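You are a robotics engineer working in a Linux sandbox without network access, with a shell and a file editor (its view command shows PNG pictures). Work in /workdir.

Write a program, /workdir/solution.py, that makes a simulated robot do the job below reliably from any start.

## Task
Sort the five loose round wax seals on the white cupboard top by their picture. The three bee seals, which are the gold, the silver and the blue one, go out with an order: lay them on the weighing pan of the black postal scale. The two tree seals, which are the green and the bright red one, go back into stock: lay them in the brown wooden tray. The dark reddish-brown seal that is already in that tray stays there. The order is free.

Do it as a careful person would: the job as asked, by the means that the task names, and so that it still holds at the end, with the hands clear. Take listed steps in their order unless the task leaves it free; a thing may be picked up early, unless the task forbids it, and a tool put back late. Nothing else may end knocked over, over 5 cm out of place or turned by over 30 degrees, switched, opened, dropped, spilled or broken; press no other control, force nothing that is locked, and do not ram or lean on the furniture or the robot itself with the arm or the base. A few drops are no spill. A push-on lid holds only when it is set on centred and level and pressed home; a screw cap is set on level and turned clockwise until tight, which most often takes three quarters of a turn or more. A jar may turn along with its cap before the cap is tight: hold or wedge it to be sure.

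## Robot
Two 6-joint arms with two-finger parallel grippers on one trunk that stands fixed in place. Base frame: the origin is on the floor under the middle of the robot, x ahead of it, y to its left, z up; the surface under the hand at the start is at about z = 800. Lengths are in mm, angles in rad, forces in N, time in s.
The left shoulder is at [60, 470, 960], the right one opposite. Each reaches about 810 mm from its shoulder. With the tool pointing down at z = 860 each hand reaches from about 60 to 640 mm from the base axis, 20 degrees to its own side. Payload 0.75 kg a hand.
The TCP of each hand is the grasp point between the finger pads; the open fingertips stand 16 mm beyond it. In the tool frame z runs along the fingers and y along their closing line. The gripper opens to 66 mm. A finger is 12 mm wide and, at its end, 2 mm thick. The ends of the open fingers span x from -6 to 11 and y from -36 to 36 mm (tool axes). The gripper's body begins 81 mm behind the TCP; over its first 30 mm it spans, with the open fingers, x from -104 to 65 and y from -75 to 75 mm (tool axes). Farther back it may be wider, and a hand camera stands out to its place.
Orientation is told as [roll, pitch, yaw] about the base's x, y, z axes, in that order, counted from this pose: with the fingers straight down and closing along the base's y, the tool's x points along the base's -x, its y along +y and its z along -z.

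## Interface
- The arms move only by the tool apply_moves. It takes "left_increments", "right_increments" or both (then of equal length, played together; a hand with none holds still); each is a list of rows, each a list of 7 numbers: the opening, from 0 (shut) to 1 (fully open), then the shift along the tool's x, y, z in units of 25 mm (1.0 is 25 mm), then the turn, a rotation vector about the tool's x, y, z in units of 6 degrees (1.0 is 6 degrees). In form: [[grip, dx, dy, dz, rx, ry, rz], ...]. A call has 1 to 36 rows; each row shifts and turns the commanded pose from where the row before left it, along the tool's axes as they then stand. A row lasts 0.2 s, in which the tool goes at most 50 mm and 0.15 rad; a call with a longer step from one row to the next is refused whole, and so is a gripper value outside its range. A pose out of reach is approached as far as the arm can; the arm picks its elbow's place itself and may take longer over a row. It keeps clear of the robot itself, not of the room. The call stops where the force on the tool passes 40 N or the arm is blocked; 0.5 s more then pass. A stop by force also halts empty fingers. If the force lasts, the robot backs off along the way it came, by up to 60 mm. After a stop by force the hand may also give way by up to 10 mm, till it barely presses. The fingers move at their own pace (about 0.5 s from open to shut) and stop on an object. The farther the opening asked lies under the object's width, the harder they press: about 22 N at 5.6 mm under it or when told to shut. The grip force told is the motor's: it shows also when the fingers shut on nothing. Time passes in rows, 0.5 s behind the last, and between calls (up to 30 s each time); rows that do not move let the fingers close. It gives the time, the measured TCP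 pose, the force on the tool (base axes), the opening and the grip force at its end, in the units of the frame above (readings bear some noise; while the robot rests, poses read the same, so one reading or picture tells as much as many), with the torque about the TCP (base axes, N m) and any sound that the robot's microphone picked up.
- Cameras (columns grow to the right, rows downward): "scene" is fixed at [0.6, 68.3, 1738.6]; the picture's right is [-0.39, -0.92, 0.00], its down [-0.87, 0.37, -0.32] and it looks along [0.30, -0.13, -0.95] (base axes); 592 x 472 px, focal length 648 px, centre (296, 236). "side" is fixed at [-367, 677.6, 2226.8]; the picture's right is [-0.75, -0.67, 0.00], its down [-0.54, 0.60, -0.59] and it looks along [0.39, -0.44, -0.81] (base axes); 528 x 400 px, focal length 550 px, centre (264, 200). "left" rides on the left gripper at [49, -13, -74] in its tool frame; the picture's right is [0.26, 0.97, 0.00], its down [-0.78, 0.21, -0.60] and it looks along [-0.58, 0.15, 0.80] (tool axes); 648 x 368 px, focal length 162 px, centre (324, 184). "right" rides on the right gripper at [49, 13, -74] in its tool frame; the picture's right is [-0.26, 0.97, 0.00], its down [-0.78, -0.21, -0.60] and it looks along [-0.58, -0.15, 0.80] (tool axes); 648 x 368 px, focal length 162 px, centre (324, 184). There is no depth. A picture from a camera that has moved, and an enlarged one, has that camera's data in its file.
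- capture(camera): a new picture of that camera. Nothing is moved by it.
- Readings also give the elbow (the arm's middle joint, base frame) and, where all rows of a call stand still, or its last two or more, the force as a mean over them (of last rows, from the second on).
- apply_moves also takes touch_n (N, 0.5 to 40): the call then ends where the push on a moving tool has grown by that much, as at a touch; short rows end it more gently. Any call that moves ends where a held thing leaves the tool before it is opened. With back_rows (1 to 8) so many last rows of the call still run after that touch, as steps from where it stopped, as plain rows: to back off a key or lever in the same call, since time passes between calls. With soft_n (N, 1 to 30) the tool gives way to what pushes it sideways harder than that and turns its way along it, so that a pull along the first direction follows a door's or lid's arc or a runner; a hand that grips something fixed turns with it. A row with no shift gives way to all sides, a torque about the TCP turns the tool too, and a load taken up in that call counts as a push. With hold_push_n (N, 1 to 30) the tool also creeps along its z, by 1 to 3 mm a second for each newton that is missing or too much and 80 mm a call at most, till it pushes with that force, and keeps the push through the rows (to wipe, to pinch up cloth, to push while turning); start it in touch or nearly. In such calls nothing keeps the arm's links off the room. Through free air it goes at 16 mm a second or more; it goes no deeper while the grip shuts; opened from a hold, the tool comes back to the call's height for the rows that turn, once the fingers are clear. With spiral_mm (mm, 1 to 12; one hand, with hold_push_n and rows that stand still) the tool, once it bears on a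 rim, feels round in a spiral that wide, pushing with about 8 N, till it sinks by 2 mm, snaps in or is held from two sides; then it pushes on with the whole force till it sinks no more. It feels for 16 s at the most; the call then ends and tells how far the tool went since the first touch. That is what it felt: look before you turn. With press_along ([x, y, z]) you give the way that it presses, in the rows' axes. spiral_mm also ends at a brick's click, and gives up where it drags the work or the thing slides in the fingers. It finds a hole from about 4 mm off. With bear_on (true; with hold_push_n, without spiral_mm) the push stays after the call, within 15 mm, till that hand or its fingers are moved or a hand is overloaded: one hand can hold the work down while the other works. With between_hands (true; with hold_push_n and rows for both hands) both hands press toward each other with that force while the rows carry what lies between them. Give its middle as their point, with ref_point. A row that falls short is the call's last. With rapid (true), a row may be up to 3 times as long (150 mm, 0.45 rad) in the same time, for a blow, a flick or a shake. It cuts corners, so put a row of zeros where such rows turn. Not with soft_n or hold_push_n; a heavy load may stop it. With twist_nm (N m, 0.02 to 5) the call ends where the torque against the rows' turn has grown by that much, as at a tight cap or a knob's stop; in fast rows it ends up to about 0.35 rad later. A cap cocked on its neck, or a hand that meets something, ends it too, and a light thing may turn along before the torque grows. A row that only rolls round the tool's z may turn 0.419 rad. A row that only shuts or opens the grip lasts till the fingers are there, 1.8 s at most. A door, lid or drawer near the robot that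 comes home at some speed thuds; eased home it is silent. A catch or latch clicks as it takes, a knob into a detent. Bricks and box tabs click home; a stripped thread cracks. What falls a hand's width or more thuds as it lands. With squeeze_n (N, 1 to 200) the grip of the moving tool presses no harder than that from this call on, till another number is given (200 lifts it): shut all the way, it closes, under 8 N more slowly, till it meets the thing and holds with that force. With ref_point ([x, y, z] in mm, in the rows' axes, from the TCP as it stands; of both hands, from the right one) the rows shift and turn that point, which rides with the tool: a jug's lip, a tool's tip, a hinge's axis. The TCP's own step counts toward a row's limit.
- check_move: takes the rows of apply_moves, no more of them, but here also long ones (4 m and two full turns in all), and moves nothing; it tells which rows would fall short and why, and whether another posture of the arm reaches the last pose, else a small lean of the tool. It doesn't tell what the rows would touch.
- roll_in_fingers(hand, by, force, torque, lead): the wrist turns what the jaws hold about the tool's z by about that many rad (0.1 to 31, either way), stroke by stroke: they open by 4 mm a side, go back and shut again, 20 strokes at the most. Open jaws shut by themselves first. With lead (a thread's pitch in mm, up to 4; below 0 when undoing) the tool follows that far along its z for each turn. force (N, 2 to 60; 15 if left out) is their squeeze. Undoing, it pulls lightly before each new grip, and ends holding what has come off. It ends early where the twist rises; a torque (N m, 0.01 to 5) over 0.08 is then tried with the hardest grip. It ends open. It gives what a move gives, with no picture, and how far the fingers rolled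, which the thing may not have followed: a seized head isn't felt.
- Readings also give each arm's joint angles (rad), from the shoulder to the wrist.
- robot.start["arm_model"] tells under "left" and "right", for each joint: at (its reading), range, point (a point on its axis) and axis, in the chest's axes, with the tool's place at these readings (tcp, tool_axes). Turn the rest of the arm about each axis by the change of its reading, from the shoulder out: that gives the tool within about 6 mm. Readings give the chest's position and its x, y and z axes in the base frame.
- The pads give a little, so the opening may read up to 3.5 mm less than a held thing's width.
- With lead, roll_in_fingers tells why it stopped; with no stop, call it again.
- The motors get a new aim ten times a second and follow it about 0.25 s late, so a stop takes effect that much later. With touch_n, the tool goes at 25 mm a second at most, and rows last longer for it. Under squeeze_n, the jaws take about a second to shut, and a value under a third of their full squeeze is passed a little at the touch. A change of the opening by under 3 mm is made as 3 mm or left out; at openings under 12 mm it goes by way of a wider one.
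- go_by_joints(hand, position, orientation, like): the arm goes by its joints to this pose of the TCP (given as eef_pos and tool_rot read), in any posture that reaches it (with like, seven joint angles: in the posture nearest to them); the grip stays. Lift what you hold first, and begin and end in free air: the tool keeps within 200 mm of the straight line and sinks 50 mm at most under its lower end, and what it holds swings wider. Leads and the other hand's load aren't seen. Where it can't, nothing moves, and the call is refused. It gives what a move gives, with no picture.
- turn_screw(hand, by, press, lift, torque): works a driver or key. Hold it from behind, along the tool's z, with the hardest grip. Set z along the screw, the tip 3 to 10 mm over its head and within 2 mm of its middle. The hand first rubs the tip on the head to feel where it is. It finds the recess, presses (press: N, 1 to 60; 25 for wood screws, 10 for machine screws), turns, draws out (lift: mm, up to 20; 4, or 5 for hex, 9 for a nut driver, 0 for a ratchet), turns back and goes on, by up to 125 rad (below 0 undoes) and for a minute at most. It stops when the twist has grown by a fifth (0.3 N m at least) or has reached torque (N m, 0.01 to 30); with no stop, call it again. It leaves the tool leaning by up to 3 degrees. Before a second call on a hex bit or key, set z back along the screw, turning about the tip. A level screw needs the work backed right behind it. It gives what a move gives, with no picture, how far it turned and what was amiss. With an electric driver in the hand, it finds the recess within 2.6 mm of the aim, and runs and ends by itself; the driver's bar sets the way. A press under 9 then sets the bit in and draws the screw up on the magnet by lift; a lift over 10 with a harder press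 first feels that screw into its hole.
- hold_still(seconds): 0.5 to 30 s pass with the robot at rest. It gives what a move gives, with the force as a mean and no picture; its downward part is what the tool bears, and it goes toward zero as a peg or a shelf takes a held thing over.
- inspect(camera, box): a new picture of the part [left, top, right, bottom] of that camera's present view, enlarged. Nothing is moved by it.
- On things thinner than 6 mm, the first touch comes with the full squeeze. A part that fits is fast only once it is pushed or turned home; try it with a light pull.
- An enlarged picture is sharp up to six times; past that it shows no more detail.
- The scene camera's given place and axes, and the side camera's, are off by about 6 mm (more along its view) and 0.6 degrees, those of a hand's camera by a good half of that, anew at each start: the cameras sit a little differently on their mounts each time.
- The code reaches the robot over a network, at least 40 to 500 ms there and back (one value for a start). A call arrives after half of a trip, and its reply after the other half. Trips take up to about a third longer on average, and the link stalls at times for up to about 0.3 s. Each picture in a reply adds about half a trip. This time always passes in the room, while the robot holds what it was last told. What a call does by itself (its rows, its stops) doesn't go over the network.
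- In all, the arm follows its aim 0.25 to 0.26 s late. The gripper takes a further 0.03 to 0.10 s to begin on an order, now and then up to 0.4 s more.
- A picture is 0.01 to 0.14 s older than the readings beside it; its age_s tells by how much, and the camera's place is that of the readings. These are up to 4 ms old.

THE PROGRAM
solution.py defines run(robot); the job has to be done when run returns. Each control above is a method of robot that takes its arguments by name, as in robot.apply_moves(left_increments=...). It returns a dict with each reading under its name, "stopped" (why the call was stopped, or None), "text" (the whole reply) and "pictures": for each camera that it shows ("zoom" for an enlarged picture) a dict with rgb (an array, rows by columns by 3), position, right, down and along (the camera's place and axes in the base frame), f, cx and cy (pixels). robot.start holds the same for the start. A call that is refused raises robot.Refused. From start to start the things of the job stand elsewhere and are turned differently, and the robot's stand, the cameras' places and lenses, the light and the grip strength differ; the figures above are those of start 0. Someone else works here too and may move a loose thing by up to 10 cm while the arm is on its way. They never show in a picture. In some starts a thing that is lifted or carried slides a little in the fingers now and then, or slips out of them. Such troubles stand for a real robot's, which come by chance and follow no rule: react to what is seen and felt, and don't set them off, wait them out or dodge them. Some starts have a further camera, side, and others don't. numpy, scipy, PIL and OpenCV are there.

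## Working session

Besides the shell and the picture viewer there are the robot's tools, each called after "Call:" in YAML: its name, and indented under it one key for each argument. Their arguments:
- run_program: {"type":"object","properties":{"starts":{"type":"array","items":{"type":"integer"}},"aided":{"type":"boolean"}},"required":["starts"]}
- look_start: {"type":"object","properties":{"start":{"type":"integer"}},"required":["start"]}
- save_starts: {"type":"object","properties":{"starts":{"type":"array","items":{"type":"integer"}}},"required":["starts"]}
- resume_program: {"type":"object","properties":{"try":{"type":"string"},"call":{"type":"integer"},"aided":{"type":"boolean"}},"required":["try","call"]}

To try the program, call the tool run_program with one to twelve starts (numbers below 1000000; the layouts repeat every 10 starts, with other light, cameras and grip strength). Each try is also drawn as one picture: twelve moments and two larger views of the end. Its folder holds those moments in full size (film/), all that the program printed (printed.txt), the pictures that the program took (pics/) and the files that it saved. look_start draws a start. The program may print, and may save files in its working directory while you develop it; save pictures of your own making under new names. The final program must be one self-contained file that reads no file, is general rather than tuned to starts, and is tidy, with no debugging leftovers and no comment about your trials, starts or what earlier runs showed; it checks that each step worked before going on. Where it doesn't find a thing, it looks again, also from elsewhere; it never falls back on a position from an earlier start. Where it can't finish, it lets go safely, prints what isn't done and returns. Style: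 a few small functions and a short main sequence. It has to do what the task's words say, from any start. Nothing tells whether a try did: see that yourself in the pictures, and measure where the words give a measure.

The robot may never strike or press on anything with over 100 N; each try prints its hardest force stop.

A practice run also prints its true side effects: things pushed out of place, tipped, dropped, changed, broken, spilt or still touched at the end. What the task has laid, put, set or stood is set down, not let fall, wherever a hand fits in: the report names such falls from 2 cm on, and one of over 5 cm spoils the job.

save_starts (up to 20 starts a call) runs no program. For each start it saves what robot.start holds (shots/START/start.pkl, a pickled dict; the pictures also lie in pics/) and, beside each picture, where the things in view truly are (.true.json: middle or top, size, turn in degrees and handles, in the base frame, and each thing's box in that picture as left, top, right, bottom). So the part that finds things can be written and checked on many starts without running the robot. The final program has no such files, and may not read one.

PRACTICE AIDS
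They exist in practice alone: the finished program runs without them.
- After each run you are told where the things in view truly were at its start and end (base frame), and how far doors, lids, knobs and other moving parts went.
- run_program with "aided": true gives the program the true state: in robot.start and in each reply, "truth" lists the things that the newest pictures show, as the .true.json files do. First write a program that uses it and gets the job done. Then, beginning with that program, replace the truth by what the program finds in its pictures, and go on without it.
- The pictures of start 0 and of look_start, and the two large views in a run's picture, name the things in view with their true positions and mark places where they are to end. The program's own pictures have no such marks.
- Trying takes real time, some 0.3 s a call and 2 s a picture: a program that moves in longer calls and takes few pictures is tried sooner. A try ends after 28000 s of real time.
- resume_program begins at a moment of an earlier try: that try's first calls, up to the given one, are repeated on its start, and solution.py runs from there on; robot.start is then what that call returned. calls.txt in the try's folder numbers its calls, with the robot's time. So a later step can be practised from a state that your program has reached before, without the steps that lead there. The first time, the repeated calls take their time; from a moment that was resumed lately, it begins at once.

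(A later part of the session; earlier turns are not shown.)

```bash
cd /workdir && cat dev/sol.py && cat dev/tail.py
```

```text
"""Sort the wax seals: the bees onto the scale's pan, the trees into the wooden tray.

The fixed camera maps the seals. The arms' readings are off by millimetres and degrees,
so each hand finds its true pose from the mapped seals in its own camera.
Lengths are in mm; a hand's pose is the point between its fingertips and the tool's axes.
"""
import colorsys
import itertools
from dataclasses import dataclass, replace

import cv2
import numpy as np
from scipy.ndimage import map_coordinates, maximum_filter
from scipy.optimize import least_squares, minimize
from scipy.spatial.transform import Rotation

TABLE = 800.0
RIM = TABLE + 18                    # top of the scale and of the tray's walls
AREA = np.array([[220, -380], [600, 400]])
SEAL_RADIUS, SEAL_HEIGHT = 16.5, 4.0
GOALS = {"gold": "scale", "silver": "scale", "blue": "scale", "green": "tray", "red": "tray"}
HUES = {"red": (-30, 9), "brown": (9, 28), "gold": (28, 65), "green": (90, 180), "blue": (190, 260)}
TIP = 16.0                          # from the TCP to the fingertips
FULL_OPENING, OPENING = 66.0, 50.0
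UP = np.array([0.0, 0.0, 1.0])
DOWN = np.diag([-1.0, 1.0, -1.0])   # the tool's axes at zero roll, pitch and yaw


class Retry(Exception):
    """A step did not work out; the hand draws back and the top is looked at afresh."""


def turn(axes, degrees):
    return Rotation.from_euler(axes, degrees, degrees=True).as_matrix()


def grid(low, high, step):
    """The (x, y) points of a rectangle, as an array of rows by columns by 2."""
    return np.stack(np.meshgrid(*(np.arange(a, b + 1e-6, step) for a, b in zip(low, high)), indexing="ij"), -1)


def at_height(xy, z):
    return np.concatenate([xy, np.full((*np.shape(xy)[:-1], 1), z)], -1)


# ---------------------------------------------------------------- seeing

@dataclass
class View:
    """A picture with its camera; a hand's camera also knows where the fingers are."""
    rgb: np.ndarray
    position: np.ndarray
    axes: np.ndarray
    f: float
    centre: np.ndarray
    fingers: tuple = None

    @classmethod
    def of(cls, picture):
        axes = np.stack([picture[k] for k in ("right", "down", "along")], 1)
        return cls(picture["rgb"].astype(np.float32), np.array(picture["position"]), axes,
                   picture["f"], np.array([picture["cx"], picture["cy"]]))

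    def project(self, points):
        local = (points - self.position) @ self.axes
        return local[..., :2] / np.maximum(local[..., 2:], 1.0) * self.f + self.centre

    def locate(self, pixel, z):
        ray = self.axes @ np.append((pixel - self.centre) / self.f, 1)
        return self.position + ray * (z - self.position[2]) / ray[2]

    def shows(self, points):
        pixels = self.project(points)
        seen = ((pixels > 1) & (pixels < np.array(self.rgb.shape[1::-1]) - 1)).all(-1)
        if self.fingers:
            tip, axes, opening = self.fingers
            eye, rays = (self.position - tip) @ axes, (points - self.position) @ axes
            x, y, _ = np.moveaxis(eye - rays * eye[2] / np.maximum(rays[..., 2:], 1.0), -1, 0)
            seen &= (x > 6) | (abs(y) < opening / 2 - 0.5)
        return seen

    def box(self, points):
        pixels, size = self.project(points).reshape(-1, 2), self.rgb.shape[1::-1]
        low = np.clip(pixels.min(0), 0, np.subtract(size, 40))
        return [int(v) for v in (*low, *np.clip(pixels.max(0), low + 40, size))]

    def sample(self, points):
        """The colours at a grid of points, as shares of the top's white, and which are seen."""
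        pixels = (self.project(points) - 0.5).astype(np.float32)
        colours = cv2.remap(self.rgb, pixels, None, cv2.INTER_LINEAR, borderMode=cv2.BORDER_REPLICATE)
        return colours / self.white(), self.shows(points)

    def white(self):
        pixels = self.rgb[::4, ::4].reshape(-1, 3)
        level = pixels.min(1)
        return np.median(pixels[level >= 0.7 * np.percentile(level, 97)], 0) + 1


def colour_name(rgb):
    hue, saturation, value = colorsys.rgb_to_hsv(*rgb)
    if saturation < 0.2:
        return "silver" if value > 0.15 else None
    hue = (hue * 360 + 30) % 360 - 30
    return next((name for name, (low, high) in HUES.items() if low <= hue < high), None)


def find_discs(view, low, high):
    """Seal-sized discs as (score, colour, pixel), best first. Their edges all face one middle."""
    points = at_height(grid(low, high, 1), TABLE + SEAL_HEIGHT / 2)
    colours, seen = view.sample(points)
    image = cv2.GaussianBlur(np.log(colours + 0.1), (0, 0), 1)
    slope = cv2.Sobel(image, -1, 0, 1) / 8 + 1j * cv2.Sobel(image, -1, 1, 0) / 8
    edges = (slope ** 2).mean(2) / ((abs(slope) ** 2).mean(2) + 0.015 ** 2) * seen
    offsets = grid((-18, -18), (18, 18), 1) @ [1, 1j]
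    ring = (abs(offsets) >= 11) & (abs(offsets) <= 18)
    kernel = ring * np.exp(2j * np.angle(offsets)) / ring.sum()
    score = cv2.filter2D(edges.real, -1, kernel.real) + cv2.filter2D(edges.imag, -1, kernel.imag)
    score = cv2.GaussianBlur(score, (0, 0), 1)
    peaks = (score == maximum_filter(score, 21)) & (score > 0.35) & seen
    discs = []
    for i, j in np.argwhere(peaks[18:-18, 18:-18]) + 18:
        around = np.s_[i - 18:i + 19, j - 18:j + 19]
        if seen[around][ring].mean() < 0.9:
            continue
        shift = [(c - a) / (2 * (2 * b - a - c) + 1e-9) for a, b, c in (score[i - 1:i + 2, j], score[i, j - 1:j + 2])]
        colour = colour_name(np.median(colours[around][abs(offsets) < 12], 0))
        discs.append((score[i, j], colour, view.project(points[i, j] + [*shift, 0])))
    return sorted(discs, key=lambda disc: -disc[0])


def hsv(colours):
    return np.moveaxis(cv2.cvtColor(colours.astype(np.float32), cv2.COLOR_RGB2HSV), -1, 0)


def is_black(colours):
    return colours.max(-1) < 0.4


def is_wood(colours):
    hue, saturation, value = hsv(colours)
    return (hue > 12) & (hue < 50) & (saturation > 0.3) & (value > 0.08)


@dataclass
class Place:
    """The scale or the tray. `room` is the part of it in which seals may lie."""
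    side: str
    size: tuple
    room: tuple
    floor: float
    looks: callable
    middle: np.ndarray = None
    axes: np.ndarray = None

    def margin(self, xy):
        """How far a point lies inside the room."""
        return (np.divide(self.room, 2) - abs((xy - self.middle) @ self.axes)).min(-1)

    def covers(self, xy):
        return (abs((xy - self.middle) @ self.axes) < np.divide(self.size, 2)).all(-1)


PLACES = {"scale": Place("left", (220, 170), (104, 146), RIM, is_black),
          "tray": Place("right", (170, 130), (164, 124), TABLE + 3, is_wood)}


def find_place(place, views):
    """The place at the pose where its outline best parts its own colour from the rest."""
    points = at_height(grid(*AREA, 2), (TABLE + RIM) / 2)
    votes = np.zeros(points.shape[:2], np.float32)
    for view in views:
        colours, seen = view.sample(points)
        votes += (2 * place.looks(colours) - 1) * seen
    offsets, fits = grid((-150, -150), (150, 150), 2), []
    for angle in range(0, 180, 3):
        axes = turn("z", angle)[:2, :2]
        outside = (abs(offsets @ axes) - np.divide(place.size, 2)).max(-1)
        inner, outer = (outside < 0) & (outside > -12), (outside > 0) & (outside < 12)
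        score = cv2.filter2D(votes, -1, inner / inner.sum() - outer / outer.sum(), borderType=cv2.BORDER_CONSTANT)
        peak = np.unravel_index(score.argmax(), score.shape)
        fits.append((score[peak] / 2, points[peak][:2], axes))
    score, middle, axes = max(fits, key=lambda fit: fit[0])
    note("place", place.side, score, middle, np.degrees(np.arctan2(axes[1, 0], axes[0, 0])))
    return replace(place, middle=middle, axes=axes) if score > 0.4 else None


class Top:
    """What is known of the cupboard top: the two places and where each seal lies."""

    def __init__(self, robot):
        whole = View.of(robot.capture(camera="scene")["pictures"]["scene"])
        self.views, self.sightings = [whole], {}
        for y in np.linspace(AREA[0, 1], AREA[1, 1] - 290, 3):
            low, high = (AREA[0, 0], y), (AREA[1, 0], y + 290)
            box = whole.box(at_height(grid(low, high, 10), TABLE))
            self.add_seals(View.of(robot.inspect(camera="scene", box=box)["pictures"]["zoom"]))
        self.find_places()

    def add_seals(self, view):
        known = {colour for colour, sighting in self.sightings.items() if view.fingers}
        for score, colour, pixel in find_discs(view, *AREA):
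            if colour and colour not in known and score > self.sightings.get(colour, (0.5,))[0]:
                self.sightings[colour] = score, view, pixel

    def find_places(self):
        self.places = {name: find_place(place, self.views) for name, place in PLACES.items()}
        self.seals = {}
        for colour, (_, view, pixel) in self.sightings.items():
            self.seals[colour] = view.locate(pixel, TABLE + SEAL_HEIGHT / 2)
            for place in filter(None, self.places.values()):
                raised = view.locate(pixel, place.floor + SEAL_HEIGHT / 2)
                if place.covers(raised[:2]):
                    self.seals[colour] = raised
        note("seals", {c: (np.round(p, 1).tolist(), round(float(self.sightings[c][0]), 2)) for c, p in self.seals.items()})

    def add(self, view):
        self.views.append(view)
        self.add_seals(view)
        self.find_places()

    def to_do(self):
        def sorted_out(colour):
            place = self.places[GOALS[colour]]
            return place and colour in self.seals and place.margin(self.seals[colour][:2]) > SEAL_RADIUS - 2
        return [colour for colour in GOALS if not sorted_out(colour)]

    def obstacles(self, but):
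        """Points on all that the hand has to stay clear of, other than the seal `but`."""
        circle = np.array([turn("z", angle)[0] for angle in range(0, 360, 15)]) * SEAL_RADIUS
        points = [seal + circle + UP * SEAL_HEIGHT / 2 for colour, seal in self.seals.items() if colour != but]
        for place in filter(None, self.places.values()):
            half = np.divide(place.size, 2)
            outline = grid(-half, half, 5)
            outline = outline[(abs(outline) > half - 1).any(-1)]
            points.append(at_height(place.middle + outline @ place.axes.T, RIM + 2))
        floor = at_height(grid(*AREA, 4), TABLE)
        coloured = np.zeros(floor.shape[:2], bool)
        for view in self.views:
            colours, seen = view.sample(floor)
            hue, saturation, value = hsv(colours)
            coloured |= seen & (saturation > 0.45) & (value > 0.1) & (hue > 60) & (hue < 300)
        for seal in self.seals.values():
            coloured &= np.linalg.norm(floor - seal, axis=-1) > 2.2 * SEAL_RADIUS
        tall = cv2.morphologyEx(coloured.astype(np.uint8), cv2.MORPH_OPEN, np.ones((3, 3)))
        with_handle = cv2.dilate(tall, cv2.getStructuringElement(cv2.MORPH_ELLIPSE, (13, 13)))
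        for mask, height in ((with_handle, 40), (with_handle, 75), (tall, 98)):
            points.append(floor[::2, ::2][mask[::2, ::2] > 0] + UP * height)
        return np.concatenate(points)


# ---------------------------------------------------------------- a hand

class Hand:
    def __init__(self, robot, side):
        self.robot, self.side, self.sign = robot, side, 1 if side == "left" else -1
        self.read(robot.start)
        self.command, self.opening = self.reading, FULL_OPENING
        self.wide = View.of(robot.start["pictures"][side])
        self.camera_axes = self.reading[1].T @ self.wide.axes
        self.camera_offset = np.array([49.0, -13.0 * self.sign, -74.0 - TIP])
        self.mount = None                # the camera's shift on its mount, in tool axes
        self.error = np.zeros(6)         # true pose less read pose: shift and rotation vector
        self.located = False
        model = robot.start["arm_model"][side]
        shoulder, elbow, wrist = np.array(model["point"])[[1, 3, 5]]
        self.shoulder = shoulder + robot.start["chest position"]
        self.reach = np.linalg.norm(elbow - shoulder) + np.linalg.norm(wrist - elbow)
        self.length = np.linalg.norm(model["tcp"] - wrist) + TIP

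    def read(self, reply):
        axes = Rotation.from_euler("xyz", reply[f"{self.side}_tool_rot"]).as_matrix() @ DOWN
        self.reading = reply[f"{self.side}_eef_pos"] + TIP * axes[:, 2], axes
        self.width = reply[f"{self.side}_grip_width"]

    def pose(self, error=None):
        error = self.error if error is None else error
        return self.reading[0] + error[:3], Rotation.from_rotvec(error[3:]).as_matrix() @ self.reading[1]

    def as_read(self, tip, axes):
        return tip - self.error[:3], Rotation.from_rotvec(-self.error[3:]).as_matrix() @ axes

    def slack(self, tip, axes):
        """How much farther the arm could stretch at this pose."""
        tip, axes = self.as_read(tip, axes)
        return self.reach - np.linalg.norm(tip - self.length * axes[:, 2] - self.shoulder)

    def drive(self, tip, axes, step=30.0):
        """Move the commanded pose, in the readings' terms, in a straight line and let the arm settle."""
        start, start_axes = self.command
        shift = tip - start - TIP * (axes - start_axes)[:, 2]
        rotation = Rotation.from_matrix(start_axes.T @ axes).as_rotvec()
        count = int(min(34, 1 + max(np.linalg.norm(shift) / step, np.linalg.norm(rotation) / 0.12)))
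        grip, rows = self.opening / FULL_OPENING, []
        for i in range(count):
            now = start_axes @ Rotation.from_rotvec(rotation * i / count).as_matrix()
            rows.append([grip, *(shift @ now / count / 25).tolist(), *(np.degrees(rotation) / count / 6).tolist()])
        reply = self.robot.apply_moves(**{f"{self.side}_increments": rows + [[grip] + [0.0] * 6] * 2})
        self.read(reply)
        self.command = tip, axes
        note("drive", self.side, reply["clock"], "cmd", tip, "read", self.reading[0], "true", self.pose()[0], "tilt", np.degrees(self.pose()[1][2, :2]), "F", reply[f"{self.side}_ft_force"], "w", self.width, reply["stopped"])
        if reply["stopped"] or np.linalg.norm(self.reading[0] - tip) > 35:
            self.command = self.reading
            raise Retry(f"the {self.side} arm was stopped: {reply['stopped']}")

    def go(self, tip, axes, step=30.0):
        self.drive(*self.as_read(tip, axes), step)

    def shift(self, by, step=10.0):
        self.drive(self.command[0] + by, self.command[1], step)

    def open_to(self, opening):
        self.opening = opening
        self.shift(np.zeros(3))

    def park(self):
        tip = self.command[0]
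        if tip[2] < TABLE + 150:
            self.shift(UP * (TABLE + 150 - tip[2]), 20)
        self.drive(np.array([280, 460 * self.sign, TABLE + 230]), DOWN)

    def corrected(self, view, error=None):
        tip, axes = self.pose(error)
        offset = self.camera_offset + (0 if self.mount is None else self.mount)
        return replace(view, position=tip + axes @ offset, axes=axes @ self.camera_axes,
                       fingers=(tip, axes, self.width))

    def look(self, points=None):
        """A picture from the hand's camera, enlarged to these points if any are given."""
        if points is None:
            view = View.of(self.robot.capture(camera=self.side)["pictures"][self.side])
        else:
            box = self.corrected(self.wide).box(points)
            view = View.of(self.robot.inspect(camera=self.side, box=box)["pictures"]["zoom"])
        axes = view.axes @ self.camera_axes.T
        self.reading = view.position - axes @ self.camera_offset, axes
        return self.corrected(view)

    def find_mount(self):
        """Find the camera's shift on its mount by fitting the fingertips' outline to a picture."""
        tip, axes = self.pose()
        view = self.look(tip + at_height(grid((-25, -45), (20, 45), 5), 0) @ axes.T)
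        tip, axes, opening = view.fingers
        corners = np.array([[7.8, 13.4, -20], [5, 2.2, 0], [5, 0.2, 0], [-4.6, 0.2, 0], [-13, 2.6, -20]]) + [0, opening / 2, 0]
        shares = np.linspace(0.1, 0.9, 10)[:, None]
        edges = [(corners[i] * [1, side, 1], corners[i + 1] * [1, side, 1], side) for side in (-1, 1) for i in (0, 2, 3)]
        outline = tip + np.concatenate([a + (b - a) * shares for a, b, _ in edges]) @ axes.T
        lines = [side * np.subtract(*view.project(tip + np.array([a, b]) @ axes.T)) for a, b, side in edges]
        outward = np.repeat([[dy, -dx] / np.hypot(dx, dy) for dx, dy in lines], len(shares), 0)
        grey = np.clip((view.rgb / view.white()).mean(2), 0.1, 0.4) / 0.3

        def contrast(mounts, blur):
            image = cv2.GaussianBlur(grey, (0, 0), blur)
            pixels = view.project(outline - (mounts @ axes.T)[:, None]) - 0.5
            out, inside = (map_coordinates(image, (pixels + s * 1.5 * blur * outward).T[::-1], order=1, mode="nearest") for s in (1, -1))
            return (out - inside).mean(0)

        mount = np.zeros(3)
        for span, step, blur in ((np.array([9, 9, 21]), 1.5, 4), (2, 0.5, 2), (0.8, 0.2, 1)):
            steps = np.array(list(itertools.product(*(np.arange(-s, s + 0.01, step) for s in span * np.ones(3)))))
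            mounts = mount + steps @ self.camera_axes.T
            scores = contrast(mounts, blur)
            mount = mounts[scores.argmax()]
        note("mount", self.side, mount, scores.max())
        if scores.max() < 0.3:
            raise Retry(f"the {self.side} fingertips are not clear in the picture")
        self.mount = mount

    def locate(self, view, seals):
        """Correct the hand's pose by the mapped seals in its picture; gives the colours that fit."""
        doubt = np.array([4, 4, 3, 0.015, 0.015, 0.04] if self.located else [15, 15, 8, 0.07, 0.07, 0.07])
        before, points = self.error, np.array(list(seals.values()))

        def fit(matches):
            def residuals(error):
                seen = self.corrected(view, error)
                misses = [(seen.locate(pixel, seals[c][2]) - seals[c])[:2] / 0.6 for c, pixel in matches.items()]
                return np.concatenate([*misses, (error - before) / doubt])
            result = least_squares(residuals, before, x_scale=doubt)
            return result.cost - 8 * len(matches), result.x, list(matches)

        for gate in (25, 8) if self.located else (70, 15, 8):
            seen, matches = self.corrected(view), {}
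            for score, colour, pixel in find_discs(seen, points[:, :2].min(0) - gate - 25, points[:, :2].max(0) + gate + 25):
                if colour in seals and np.linalg.norm(seen.locate(pixel, seals[colour][2]) - seals[colour]) < gate:
                    matches.setdefault(colour, pixel)
            subsets = itertools.chain(*(itertools.combinations(matches, n) for n in range(max(0, len(matches) - 2), len(matches) + 1)))
            cost, self.error, colours = min((fit({c: matches[c] for c in subset}) for subset in subsets), key=lambda r: r[0])
        note("locate", self.side, list(matches), colours, cost + 8 * len(colours), self.error[:3], np.degrees(self.error[3:]))
        self.located |= len(colours) >= 3
        return colours


# ---------------------------------------------------------------- planning

def clearance(points, tip, axes, opening):
    """The least gap between the points and the fingers or the gripper's body."""
    x, y, z = ((points - tip) @ axes).T
    rise = np.clip(-z, 0, 70)
    fingers = np.max([abs(x) - 5 - 0.42 * rise, abs(y) - opening / 2 - 2 - 0.57 * rise, z], 0)
    body = np.max([x - 65, -104 - x, abs(y) - 75, z + 81 + TIP], 0)
    return min(fingers.min(), body.min())


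def orientation(yaw, lean):
    """Tool axes with a level closing line, the fingertips leaning away from the camera's side."""
    return turn("ZY", (yaw, -lean)) @ DOWN


def bearing(hand, point):
    return np.degrees(np.arctan2(*(point - hand.shoulder)[1::-1]))


def plan_grasp(hand, seal, place, obstacles):
    """The yaw and lean that are in reach and leave the most room, here and on the way to the place."""
    tip = seal - UP * SEAL_HEIGHT / 2
    way = np.linspace(at_height(tip[:2], RIM + 15), at_height(place.middle, RIM + 15), 6)[:4]
    options = []
    for twist, lean in itertools.product(range(-90, 91, 10), range(0, 25, 3)):
        yaw = bearing(hand, tip) + twist
        axes = orientation(yaw, lean)
        slack = hand.slack(tip + UP * 55, axes)
        if slack > 10:
            gap = min(clearance(obstacles, tip, axes, OPENING), *(clearance(obstacles, p, axes, 32) for p in way))
            options.append((min(gap, 9) + min(slack, 30) / 10 - lean / 4 - abs(twist) / 40, gap, slack, yaw, lean))
    if not options:
        raise Retry("a seal is out of reach")
    note("grasp", max(options))
    return max(options)[-2:]


def plan_spot(hand, place, seals, obstacles, yaw, lean):
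    """Where to lay a seal: well inside the place and clear of the others, leaving room for more."""
    half = np.divide(place.room, 2) - SEAL_RADIUS - 14
    options = []
    near = obstacles[np.linalg.norm(obstacles[:, :2] - place.middle, axis=1) < 220]
    for xy in place.middle + grid(-half, half, 7).reshape(-1, 2) @ place.axes.T:
        tip = at_height(xy, place.floor)
        apart = min([np.linalg.norm(xy - seal[:2]) - 2 * SEAL_RADIUS for seal in seals] + [99])
        for twist in range(-90, 91, 15):
            axes = orientation(bearing(hand, tip) + twist, lean)
            if hand.slack(at_height(xy, RIM + 35), axes) > 15:
                gap = min(clearance(near, tip, axes, 42), apart)
                options.append((min(gap, 16) - abs(bearing(hand, tip) + twist - yaw) / 60 + np.linalg.norm(xy - place.middle) / 100, gap, tip, axes))
    best = max(options, key=lambda option: option[0])
    note("spot", best[:3])
    return best[2:]


# ---------------------------------------------------------------- handling

def overlook(hand, top):
    """Look over the top from above; this fixes the hand's pose and fills in what the map lacks."""
    hand.opening = OPENING
    hand.drive(np.array([350, 50 * hand.sign, TABLE + 185]), DOWN)
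    if hand.mount is None:
        hand.find_mount()
    view = hand.look()
    if len(hand.locate(view, top.seals)) < 3:
        raise Retry(f"the {hand.side} hand does not see the seals where they were")
    top.add(hand.corrected(view))


def aim(hand, seals, colour):
    """Look at a seal from close by; gives the way from the fingertips to its foot."""
    near = {c: p for c, p in seals.items() if hand.corrected(hand.wide).shows(p) and np.linalg.norm(p - seals[colour]) < 130}
    near[colour] = seals[colour]
    corners = at_height(grid((-32, -32), (32, 32), 64), 0)
    view = hand.look(np.array([p + corners for p in near.values()]))
    if colour not in hand.locate(view, near):
        raise Retry(f"the {colour} seal is not where it was")
    return seals[colour] - UP * SEAL_HEIGHT / 2 - hand.pose()[0]


def touch_down(hand, by):
    hand.shift(by, 8)
    for _ in range(6):
        before = hand.reading[0][2]
        hand.shift(-2.5 * UP)
        if before - hand.reading[0][2] < 1.0:
            return
    raise Retry("the fingers meet no surface")


def pick(hand, top, colour, yaw, lean):
    seal, axes = top.seals[colour], orientation(yaw, lean)
    lead = -min(lean / 4, 4) * orientation(yaw, 0)[:, 0]
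    hand.go(at_height(seal[:2], TABLE + 115), orientation(yaw, max(lean, 0)))
    hand.go(seal + UP * 45, axes)
    aim(hand, top.seals, colour)
    lag = hand.command[0] - hand.reading[0]
    hand.go(seal + lead + lag + UP * 18, axes)
    way = aim(hand, {colour: seal}, colour) + lead
    note("way", way)
    touch_down(hand, way + UP * 2)
    way = aim(hand, {colour: seal}, colour) + lead
    note("at touch", way @ axes)
    hand.open_to(0)
    note("gripped", hand.width)
    hand.look()
    if not 26 < hand.width < 37:
        raise Retry(f"the {colour} seal is not in the fingers")


def lay(hand, spot, axes):
    tip, now = hand.pose()
    hand.go(at_height(tip[:2], RIM + 30), now, 10)
    hand.go(at_height(spot[:2], RIM + 30), axes, 20)
    hand.look()
    if not 26 < hand.width < 37:
        raise Retry("the seal has slipped out of the fingers")
    hand.go(spot + UP * 3, axes, 10)
    touch_down(hand, spot + UP * 2 - hand.pose()[0])
    hand.open_to(hand.width + 12)
    hand.look()


def sort_seal(hand, top, colour):
    overlook(hand, top)
    place = top.places[GOALS[colour]]
    if colour not in top.to_do():
        return
    if not place or colour not in top.seals:
        raise Retry(f"the {colour} seal or the {GOALS[colour]} is not found")
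    obstacles = top.obstacles(but=colour)
    yaw, lean = plan_grasp(hand, top.seals[colour], place, obstacles)
    others = [seal for c, seal in top.seals.items() if c != colour]
    spot, axes = plan_spot(hand, place, others, obstacles, yaw, lean)
    pick(hand, top, colour, yaw, lean)
    lay(hand, spot, axes)


def run(robot):
    hands = {side: Hand(robot, side) for side in ("left", "right")}
    for hand in hands.values():
        hand.park()
    for _ in range(9):
        top = Top(robot)
        if not top.to_do():
            print("All five seals are sorted.")
            return
        colour = top.to_do()[0]
        hand = hands[PLACES[GOALS[colour]].side]
        note("=====", colour)
        try:
            sort_seal(hand, top, colour)
        except Retry as trouble:
            print(f"Once more: {trouble}.")
            hand.open_to(OPENING)
        hand.park()
    print("Not done:", ", ".join(Top(robot).to_do()))


# ================= debug harness
import pickle, time, traceback
np.set_printoptions(precision=1, suppress=True, linewidth=250, legacy="1.25")
_TR = []
def note(*a):
    def f(v):
        if isinstance(v, (float, np.floating)): return f"{v:.2f}"
        if isinstance(v, tuple): return "(" + " ".join(f(x) for x in v) + ")"
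        return str(v)
    _TR.append(f"[{_R.n}] " + " ".join(f(v) for v in a))
class _Rec:
    def __init__(s, robot):
        s.robot, s.start, s.Refused, s.log, s.n = robot, robot.start, robot.Refused, [("start", {}, robot.start)], 0
    def __getattr__(s, name):
        def call(**k):
            r = getattr(s.robot, name)(**k); s.n += 1
            s.log.append((name, k, r)); return r
        return call
_run = run
def run(robot):
    global _R, print
    _R = _Rec(robot); real = print
    def print(*a):
        note("PRINT", *a); real(*a)
    try:
        _run(_R)
    except Exception:
        note(traceback.format_exc()); raise
    finally:
        note("cpu", time.process_time())
        open("trace.txt", "w").write("\n".join(_TR) + "\n")
        for _, _, r in _R.log:
            for p in r.get("pictures", {}).values():
                p["jpg"] = cv2.imencode(".png", p.pop("rgb"))[1]
        pickle.dump(_R.log, open("log.pkl", "wb"))
```

```bash
cd /workdir && ls runs runs/005_start0 runs/005_start0/pics | head -80; head -60 runs/005_start0/trace.txt; echo ------; head -40 runs/005_start1/trace.txt
```

```text
runs:
002_start0
003_start12
003_start15
003_start3
003_start4
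003_start7
003_start8
004_start6
005_start0
005_start1

runs/005_start0:
calls.txt
film
film.png
log.pkl
pics
printed.txt
solution.py
trace.txt

runs/005_start0/pics:
000_left.json
000_left.png
000_right.json
000_right.png
000_scene.json
000_scene.png
000_side.json
000_side.png
004_scene.json
004_scene.png
005_zoom.json
005_zoom.png
006_zoom.json
006_zoom.png
007_zoom.json
007_zoom.png
010_zoom.json
010_zoom.png
011_left.json
011_left.png
015_zoom.json
015_zoom.png
020_scene.json
020_scene.png
021_zoom.json
021_zoom.png
022_zoom.json
022_zoom.png
023_zoom.json
023_zoom.png
026_left.json
026_left.png
030_zoom.json
030_zoom.png
032_zoom.json
032_zoom.png
037_scene.json
037_scene.png
038_zoom.json
038_zoom.png
039_zoom.json
039_zoom.png
040_zoom.json
040_zoom.png
043_left.json
043_left.png
047_zoom.json
047_zoom.png
049_zoom.json
049_zoom.png
054_zoom.json
054_zoom.png
059_scene.json
059_scene.png
060_zoom.json
060_zoom.png
061_zoom.json
[1] drive left 3.10 cmd [ 280.  460. 1030.] read [ 282.4  459.4 1027.1] true [ 282.4  459.4 1027.1] tilt [ 0.  -0.5] F [12.5, -1.6, 4.3] w 65.90 None
[2] drive right 6.60 cmd [ 280. -460. 1030.] read [ 280.8 -460.6 1029.7] true [ 280.8 -460.6 1029.7] tilt [0.2 0.6] F [12.3, 1.5, 4.4] w 65.90 None
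[6] place left 0.93 [354. 162.] 0.00
[6] place right 0.82 [ 348. -234.] 174.00
[6] seals {'blue': ([412.5, 14.8, 802.0], 0.79), 'red': ([258.3, -79.1, 802.0], 0.78), 'green': ([367.2, -75.8, 802.0], 0.76), 'gold': ([303.5, 39.3, 802.0], 0.75), 'brown': ([337.2, -260.0, 805.0], 0.65), 'silver': ([309.4, -8.4, 802.0], 0.64)}
[6] ===== gold
[7] drive left 13.00 cmd [350.  50. 985.] read [349.1  50.7 987.1] true [349.1  50.7 987.1] tilt [-0.1 -0.3] F [-14.4, 22.1, -8.3] w 50.00 None
[8] mount left [-1.1 -1.  -3.5] 0.35
[9] locate left ['blue', 'green', 'gold', 'brown', 'silver'] ['blue', 'green', 'gold', 'brown', 'silver'] 1.32 [-11.5  -8.4   2.8] [-1.5  2.8  2. ]
[9] place left 1.38 [352. 164.] 0.00
[9] place right 1.01 [ 350. -234.] 174.00
[9] seals {'blue': ([412.5, 14.8, 802.0], 0.79), 'red': ([258.3, -79.1, 802.0], 0.78), 'green': ([367.2, -75.8, 802.0], 0.76), 'gold': ([303.5, 39.3, 802.0], 0.75), 'brown': ([337.2, -260.0, 805.0], 0.65), 'silver': ([309.4, -8.4, 802.0], 0.64)}
[9] grasp (11.75 11.20 101.54 -70.54 0)
[9] spot (16.46 23.47 [372.5 205.5 818. ])
[10] drive left 18.20 cmd [315.   47.7 912.2] read [316.1  48.2 899.4] true [304.6  39.8 902.2] tilt [1.7 0.1] F [11.6, -20.9, 0.3] w 50.00 None
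[11] drive left 20.00 cmd [315.   47.7 844.2] read [317.2  45.8 851.6] true [305.7  37.4 854.4] tilt [-0.5  0.5] F [1.8, -3.5, 6.1] w 50.00 None
[12] locate left ['silver'] ['silver'] 0.47 [-11.4  -5.    1.6] [-1.3  2.8  2.2]
[12] PRINT Once more: the gold seal is not where it was.
[13] drive left 21.70 cmd [315.   47.7 844.2] read [317.   46.1 851. ] true [305.5  41.1 852.7] tilt [-0.2  0.6] F [1.8, -2.0, 5.9] w 50.00 None
[14] drive left 24.10 cmd [315.   47.7 950. ] read [315.6  49.8 933.3] true [304.2  44.7 935. ] tilt [2.3 0.1] F [-0.6, 0.9, -8.6] w 50.00 None
[15] drive left 28.30 cmd [ 280.  460. 1030.] read [ 281.1  460.7 1028.5] true [ 269.7  455.7 1030.1] tilt [ 2.8 -2. ] F [9.9, -1.7, 1.1] w 50.00 None
[19] place left 0.93 [354. 162.] 0.00
[19] place right 0.82 [ 348. -234.] 174.00
[19] seals {'blue': ([412.5, 14.7, 802.0], 0.79), 'red': ([258.3, -79.1, 802.0], 0.78), 'green': ([367.2, -75.7, 802.0], 0.77), 'gold': ([370.7, 17.3, 802.0], 0.71), 'brown': ([337.3, -260.0, 805.0], 0.65), 'silver': ([309.3, -8.3, 802.0], 0.64)}
[19] ===== gold
[20] drive left 34.50 cmd [350.  50. 985.] read [349.2  52.5 987.4] true [337.8  47.5 989. ] tilt [ 2.3 -1.5] F [-13.5, 21.0, -9.3] w 50.00 None
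[21] locate left ['blue', 'green', 'gold', 'brown', 'silver'] ['blue', 'green', 'gold', 'brown', 'silver'] 0.47 [-11.2  -7.4   2.2] [-1.7  2.9  1.9]
[21] place left 1.40 [352. 164.] 0.00
[21] place right 1.01 [ 348. -232.] 174.00
[21] seals {'blue': ([412.5, 14.7, 802.0], 0.79), 'red': ([258.3, -79.1, 802.0], 0.78), 'green': ([367.2, -75.7, 802.0], 0.77), 'gold': ([370.7, 17.3, 802.0], 0.71), 'brown': ([337.3, -260.0, 805.0], 0.65), 'silver': ([309.3, -8.3, 802.0], 0.64)}
[21] grasp (11.25 10.88 46.78 -25.57 0)
[21] spot (16.39 21.02 [372.5 198.5 818. ])
[22] drive left 38.00 cmd [381.8  24.7 912.8] read [381.5  27.  915.2] true [370.3  19.6 917.4] tilt [0.  0.5] F [-15.6, 21.6, -3.0] w 50.00 None
[23] drive left 39.80 cmd [381.8  24.7 844.8] read [383.9  23.  853.1] true [372.7  15.6 855.3] tilt [-0.7 -0. ] F [3.6, -5.3, 6.7] w 50.00 None
[24] locate left ['blue', 'gold', 'silver'] ['blue', 'gold', 'silver'] 0.52 [-12.8  -6.3   1.9] [-1.7  2.8  2.2]
[25] drive left 41.80 cmd [381.2  25.3 810.2] read [383.4  23.6 817.9] true [370.6  17.3 819.9] tilt [-0.5  0.1] F [-2.6, 2.0, 5.5] w 50.00 None
[26] locate left [] [] 0.00 [-12.8  -6.3   1.9] [-1.7  2.8  2.2]
[26] PRINT Once more: the gold seal is not where it was.
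[27] drive left 43.50 cmd [381.2  25.3 810.2] read [383.3  23.9 816.8] true [370.5  17.6 818.8] tilt [-0.5  0.2] F [-2.1, 2.8, 4.5] w 50.00 None
[28] drive left 46.10 cmd [381.2  25.3 950. ] read [382.   25.8 931.8] true [369.2  19.5 933.8] tilt [1.4 1.3] F [-3.5, 4.9, -8.6] w 50.00 None
[29] drive left 50.50 cmd [ 280.  460. 1030.] read [ 281.8  459.7 1029.6] true [ 268.9  453.4 1031.5] tilt [ 3.  -2.2] F [10.9, -1.6, 4.0] w 50.00 None
[33] place left 0.92 [354. 162.] 0.00
[33] place right 0.82 [ 348. -234.] 174.00
[33] seals {'blue': ([412.5, 14.7, 802.0], 0.78), 'red': ([258.2, -79.2, 802.0], 0.78), 'green': ([367.2, -75.8, 802.0], 0.77), 'gold': ([370.7, 17.3, 802.0], 0.71), 'brown': ([337.2, -259.9, 805.0], 0.65), 'silver': ([309.4, -8.4, 802.0], 0.64)}
[33] ===== gold
[34] drive left 56.90 cmd [350.  50. 985.] read [351.5  52.5 986.7] true [338.6  46.1 988.6] tilt [ 2.6 -1.7] F [-14.0, 21.2, -9.0] w 50.00 None
[35] locate left ['green', 'blue', 'gold', 'brown', 'silver'] ['green', 'blue', 'gold', 'brown', 'silver'] 0.50 [-11.5  -8.2   1.5] [-1.7  2.7  2. ]
[35] place left 1.40 [352. 164.] 0.00
[35] place right 1.01 [ 348. -232.] 174.00
[35] seals {'blue': ([412.5, 14.7, 802.0], 0.78), 'red': ([258.2, -79.2, 802.0], 0.78), 'green': ([367.2, -75.8, 802.0], 0.77), 'gold': ([370.7, 17.3, 802.0], 0.71), 'brown': ([337.2, -259.9, 805.0], 0.65), 'silver': ([309.4, -8.4, 802.0], 0.64)}
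[35] grasp (11.25 10.86 47.03 -25.57 0)
[35] spot (16.39 21.02 [372.5 198.5 818. ])
[36] drive left 60.40 cmd [382.2  25.5 913.5] read [382.1  27.2 916.6] true [370.6  19.  918.2] tilt [0.3 0.3] F [-14.8, 21.0, -2.8] w 50.00 None
[37] drive left 62.20 cmd [382.2  25.5 845.5] read [384.2  25.4 853.2] true [372.7  17.2 854.8] tilt [-0.4 -0.1] F [3.6, -5.5, 5.3] w 50.00 None
[38] locate left ['blue', 'gold', 'silver'] ['blue', 'gold', 'silver'] 0.71 [-12.6  -7.1   1.7] [-1.6  2.8  2. ]
[39] drive left 64.20 cmd [381.   24.3 811. ] read [385.1  23.6 819.2] true [372.5  16.5 820.9] tilt [-0.4 -0. ] F [3.9, -4.6, 5.3] w 50.00 None
[40] locate left ['gold'] ['gold'] 0.14 [-14.5  -6.7   1.2] [-1.6  2.8  2. ]
[40] way [ -0.2   0.6 -20.1]
[41] drive left 66.30 cmd [380.8  24.9 792.9] read [384.6  23.5 800.7] true [370.   16.8 801.9] tilt [-0.3 -0.1] F [3.6, -4.3, 5.1] w 50.00 None
[42] drive left 67.70 cmd [380.8  24.9 790.4] read [384.2  23.7 799.2] true [369.6  17.  800.4] tilt [-0.4 -0.1] F [4.6, -5.8, 8.4] w 50.00 None
------
[1] drive left 3.00 cmd [ 280.  460. 1030.] read [ 282.5  459.5 1028.2] true [ 282.5  459.5 1028.2] tilt [ 0.  -0.5] F [12.7, -2.6, 3.2] w 66.10 None
[2] drive right 6.40 cmd [ 280. -460. 1030.] read [ 281.8 -459.8 1028.6] true [ 281.8 -459.8 1028.6] tilt [0.3 0.9] F [11.8, 1.3, 4.0] w 66.10 None
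[6] place left 0.92 [396. 220.] 0.00
[6] place right 0.94 [ 420. -206.] 9.00
[6] seals {'green': ([453.0, -17.2, 802.0], 0.82), 'red': ([362.6, -17.7, 802.0], 0.79), 'brown': ([422.0, -174.9, 805.0], 0.65), 'blue': ([379.1, 89.1, 802.0], 0.83), 'silver': ([306.1, 81.9, 802.0], 0.78)}
[6] ===== gold
[7] drive left 11.60 cmd [350.  50. 985.] read [350.9  51.4 989.5] true [350.9  51.4 989.5] tilt [-0.4 -0.1] F [-14.8, 21.4, -9.0] w 50.20 None
[8] mount left [  7.3  -1.4 -20.4] 0.34
[9] locate left ['blue', 'red'] ['blue', 'red'] 2.09 [  0.8  -2.4 -15.4] [-0.6  1.3  0.8]
[9] PRINT Once more: the left hand does not see the seals where they were.
[10] drive left 13.30 cmd [350.  50. 985.] read [350.9  51.1 989.7] true [351.7  48.7 974.3] tilt [ 0.8 -0.7] F [-11.9, 18.6, -6.4] w 50.20 None
[11] drive left 17.10 cmd [ 280.  460. 1030.] read [ 282.7  460.1 1028.4] true [ 283.5  457.7 1013. ] tilt [ 1.4 -1.1] F [12.6, -2.6, 3.9] w 50.20 None
[15] place left 0.92 [396. 220.] 0.00
[15] place right 0.94 [ 420. -206.] 9.00
[15] seals {'green': ([453.0, -17.3, 802.0], 0.81), 'red': ([362.6, -17.7, 802.0], 0.79), 'brown': ([421.9, -175.0, 805.0], 0.64), 'blue': ([379.1, 89.1, 802.0], 0.83), 'silver': ([306.1, 81.9, 802.0], 0.78)}
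[15] ===== gold
[16] drive left 22.30 cmd [350.  50. 985.] read [349.6  51.6 987.7] true [350.4  49.2 972.3] tilt [ 0.9 -0.7] F [-13.7, 21.7, -7.9] w 50.20 None
[17] locate left ['blue', 'red'] ['blue', 'red'] 0.01 [  1.2  -2.6 -16.6] [-0.6  1.3  0.6]
[17] PRINT Once more: the left hand does not see the seals where they were.
[18] drive left 23.80 cmd [350.  50. 985.] read [349.6  51.4 987.9] true [350.8  48.8 971.3] tilt [ 0.9 -0.7] F [-12.2, 19.3, -7.8] w 50.20 None
[19] drive left 27.60 cmd [ 280.  460. 1030.] read [ 281.5  459.6 1028.7] true [ 282.7  457.  1012.1] tilt [ 1.3 -1.1] F [11.9, -2.4, 2.9] w 50.20 None
[23] place left 0.92 [396. 220.] 0.00
[23] place right 0.94 [ 420. -206.] 9.00
[23] seals {'green': ([453.0, -17.2, 802.0], 0.82), 'red': ([362.6, -17.7, 802.0], 0.79), 'brown': ([421.9, -175.0, 805.0], 0.65), 'blue': ([379.1, 89.1, 802.0], 0.83), 'silver': ([306.1, 81.9, 802.0], 0.78)}
[23] ===== gold
[24] drive left 32.80 cmd [350.  50. 985.] read [350.   52.4 988.4] true [351.2  49.8 971.8] tilt [ 0.9 -0.7] F [-13.9, 21.2, -8.2] w 50.20 None
[25] locate left ['blue', 'red'] ['blue', 'red'] 0.00 [  1.2  -2.4 -16.8] [-0.6  1.3  0.9]
[25] PRINT Once more: the left hand does not see the seals where they were.
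[26] drive left 34.40 cmd [350.  50. 985.] read [349.9  51.9 988.8] true [351.1  49.5 972. ] tilt [ 0.9 -0.7] F [-13.1, 20.0, -7.4] w 50.20 None
[27] drive left 38.20 cmd [ 280.  460. 1030.] read [ 280.9  459.8 1028.2] true [ 282.1  457.3 1011.4] tilt [ 1.3 -1.1] F [11.5, -2.3, 3.1] w 50.20 None
[31] place left 0.92 [396. 220.] 0.00
[31] place right 0.94 [ 420. -206.] 9.00
[31] seals {'green': ([453.0, -17.2, 802.0], 0.81), 'red': ([362.6, -17.7, 802.0], 0.79), 'brown': ([422.0, -174.9, 805.0], 0.65), 'blue': ([379.0, 89.1, 802.0], 0.83), 'silver': ([306.1, 81.9, 802.0], 0.78)}
[31] ===== gold
[32] drive left 43.50 cmd [350.  50. 985.] read [350.5  51.9 988.6] true [351.7  49.5 971.8] tilt [ 0.9 -0.7] F [-14.0, 20.4, -9.2] w 50.20 None
[33] locate left ['blue', 'red'] ['blue', 'red'] 0.00 [  1.4  -2.6 -17.4] [-0.6  1.3  0.7]
[33] PRINT Once more: the left hand does not see the seals where they were.
[34] drive left 44.90 cmd [350.  50. 985.] read [350.5  51.7 988.8] true [351.9  49.1 971.4] tilt [ 0.9 -0.7] F [-14.0, 19.3, -7.1] w 50.20 None
[35] drive left 48.70 cmd [ 280.  460. 1030.] read [ 282.7  459.2 1029.1] true [ 284.1  456.6 1011.7] tilt [ 1.3 -1.1] F [12.4, -2.1, 3.2] w 50.20 None
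[39] place left 0.92 [396. 220.] 0.00
```

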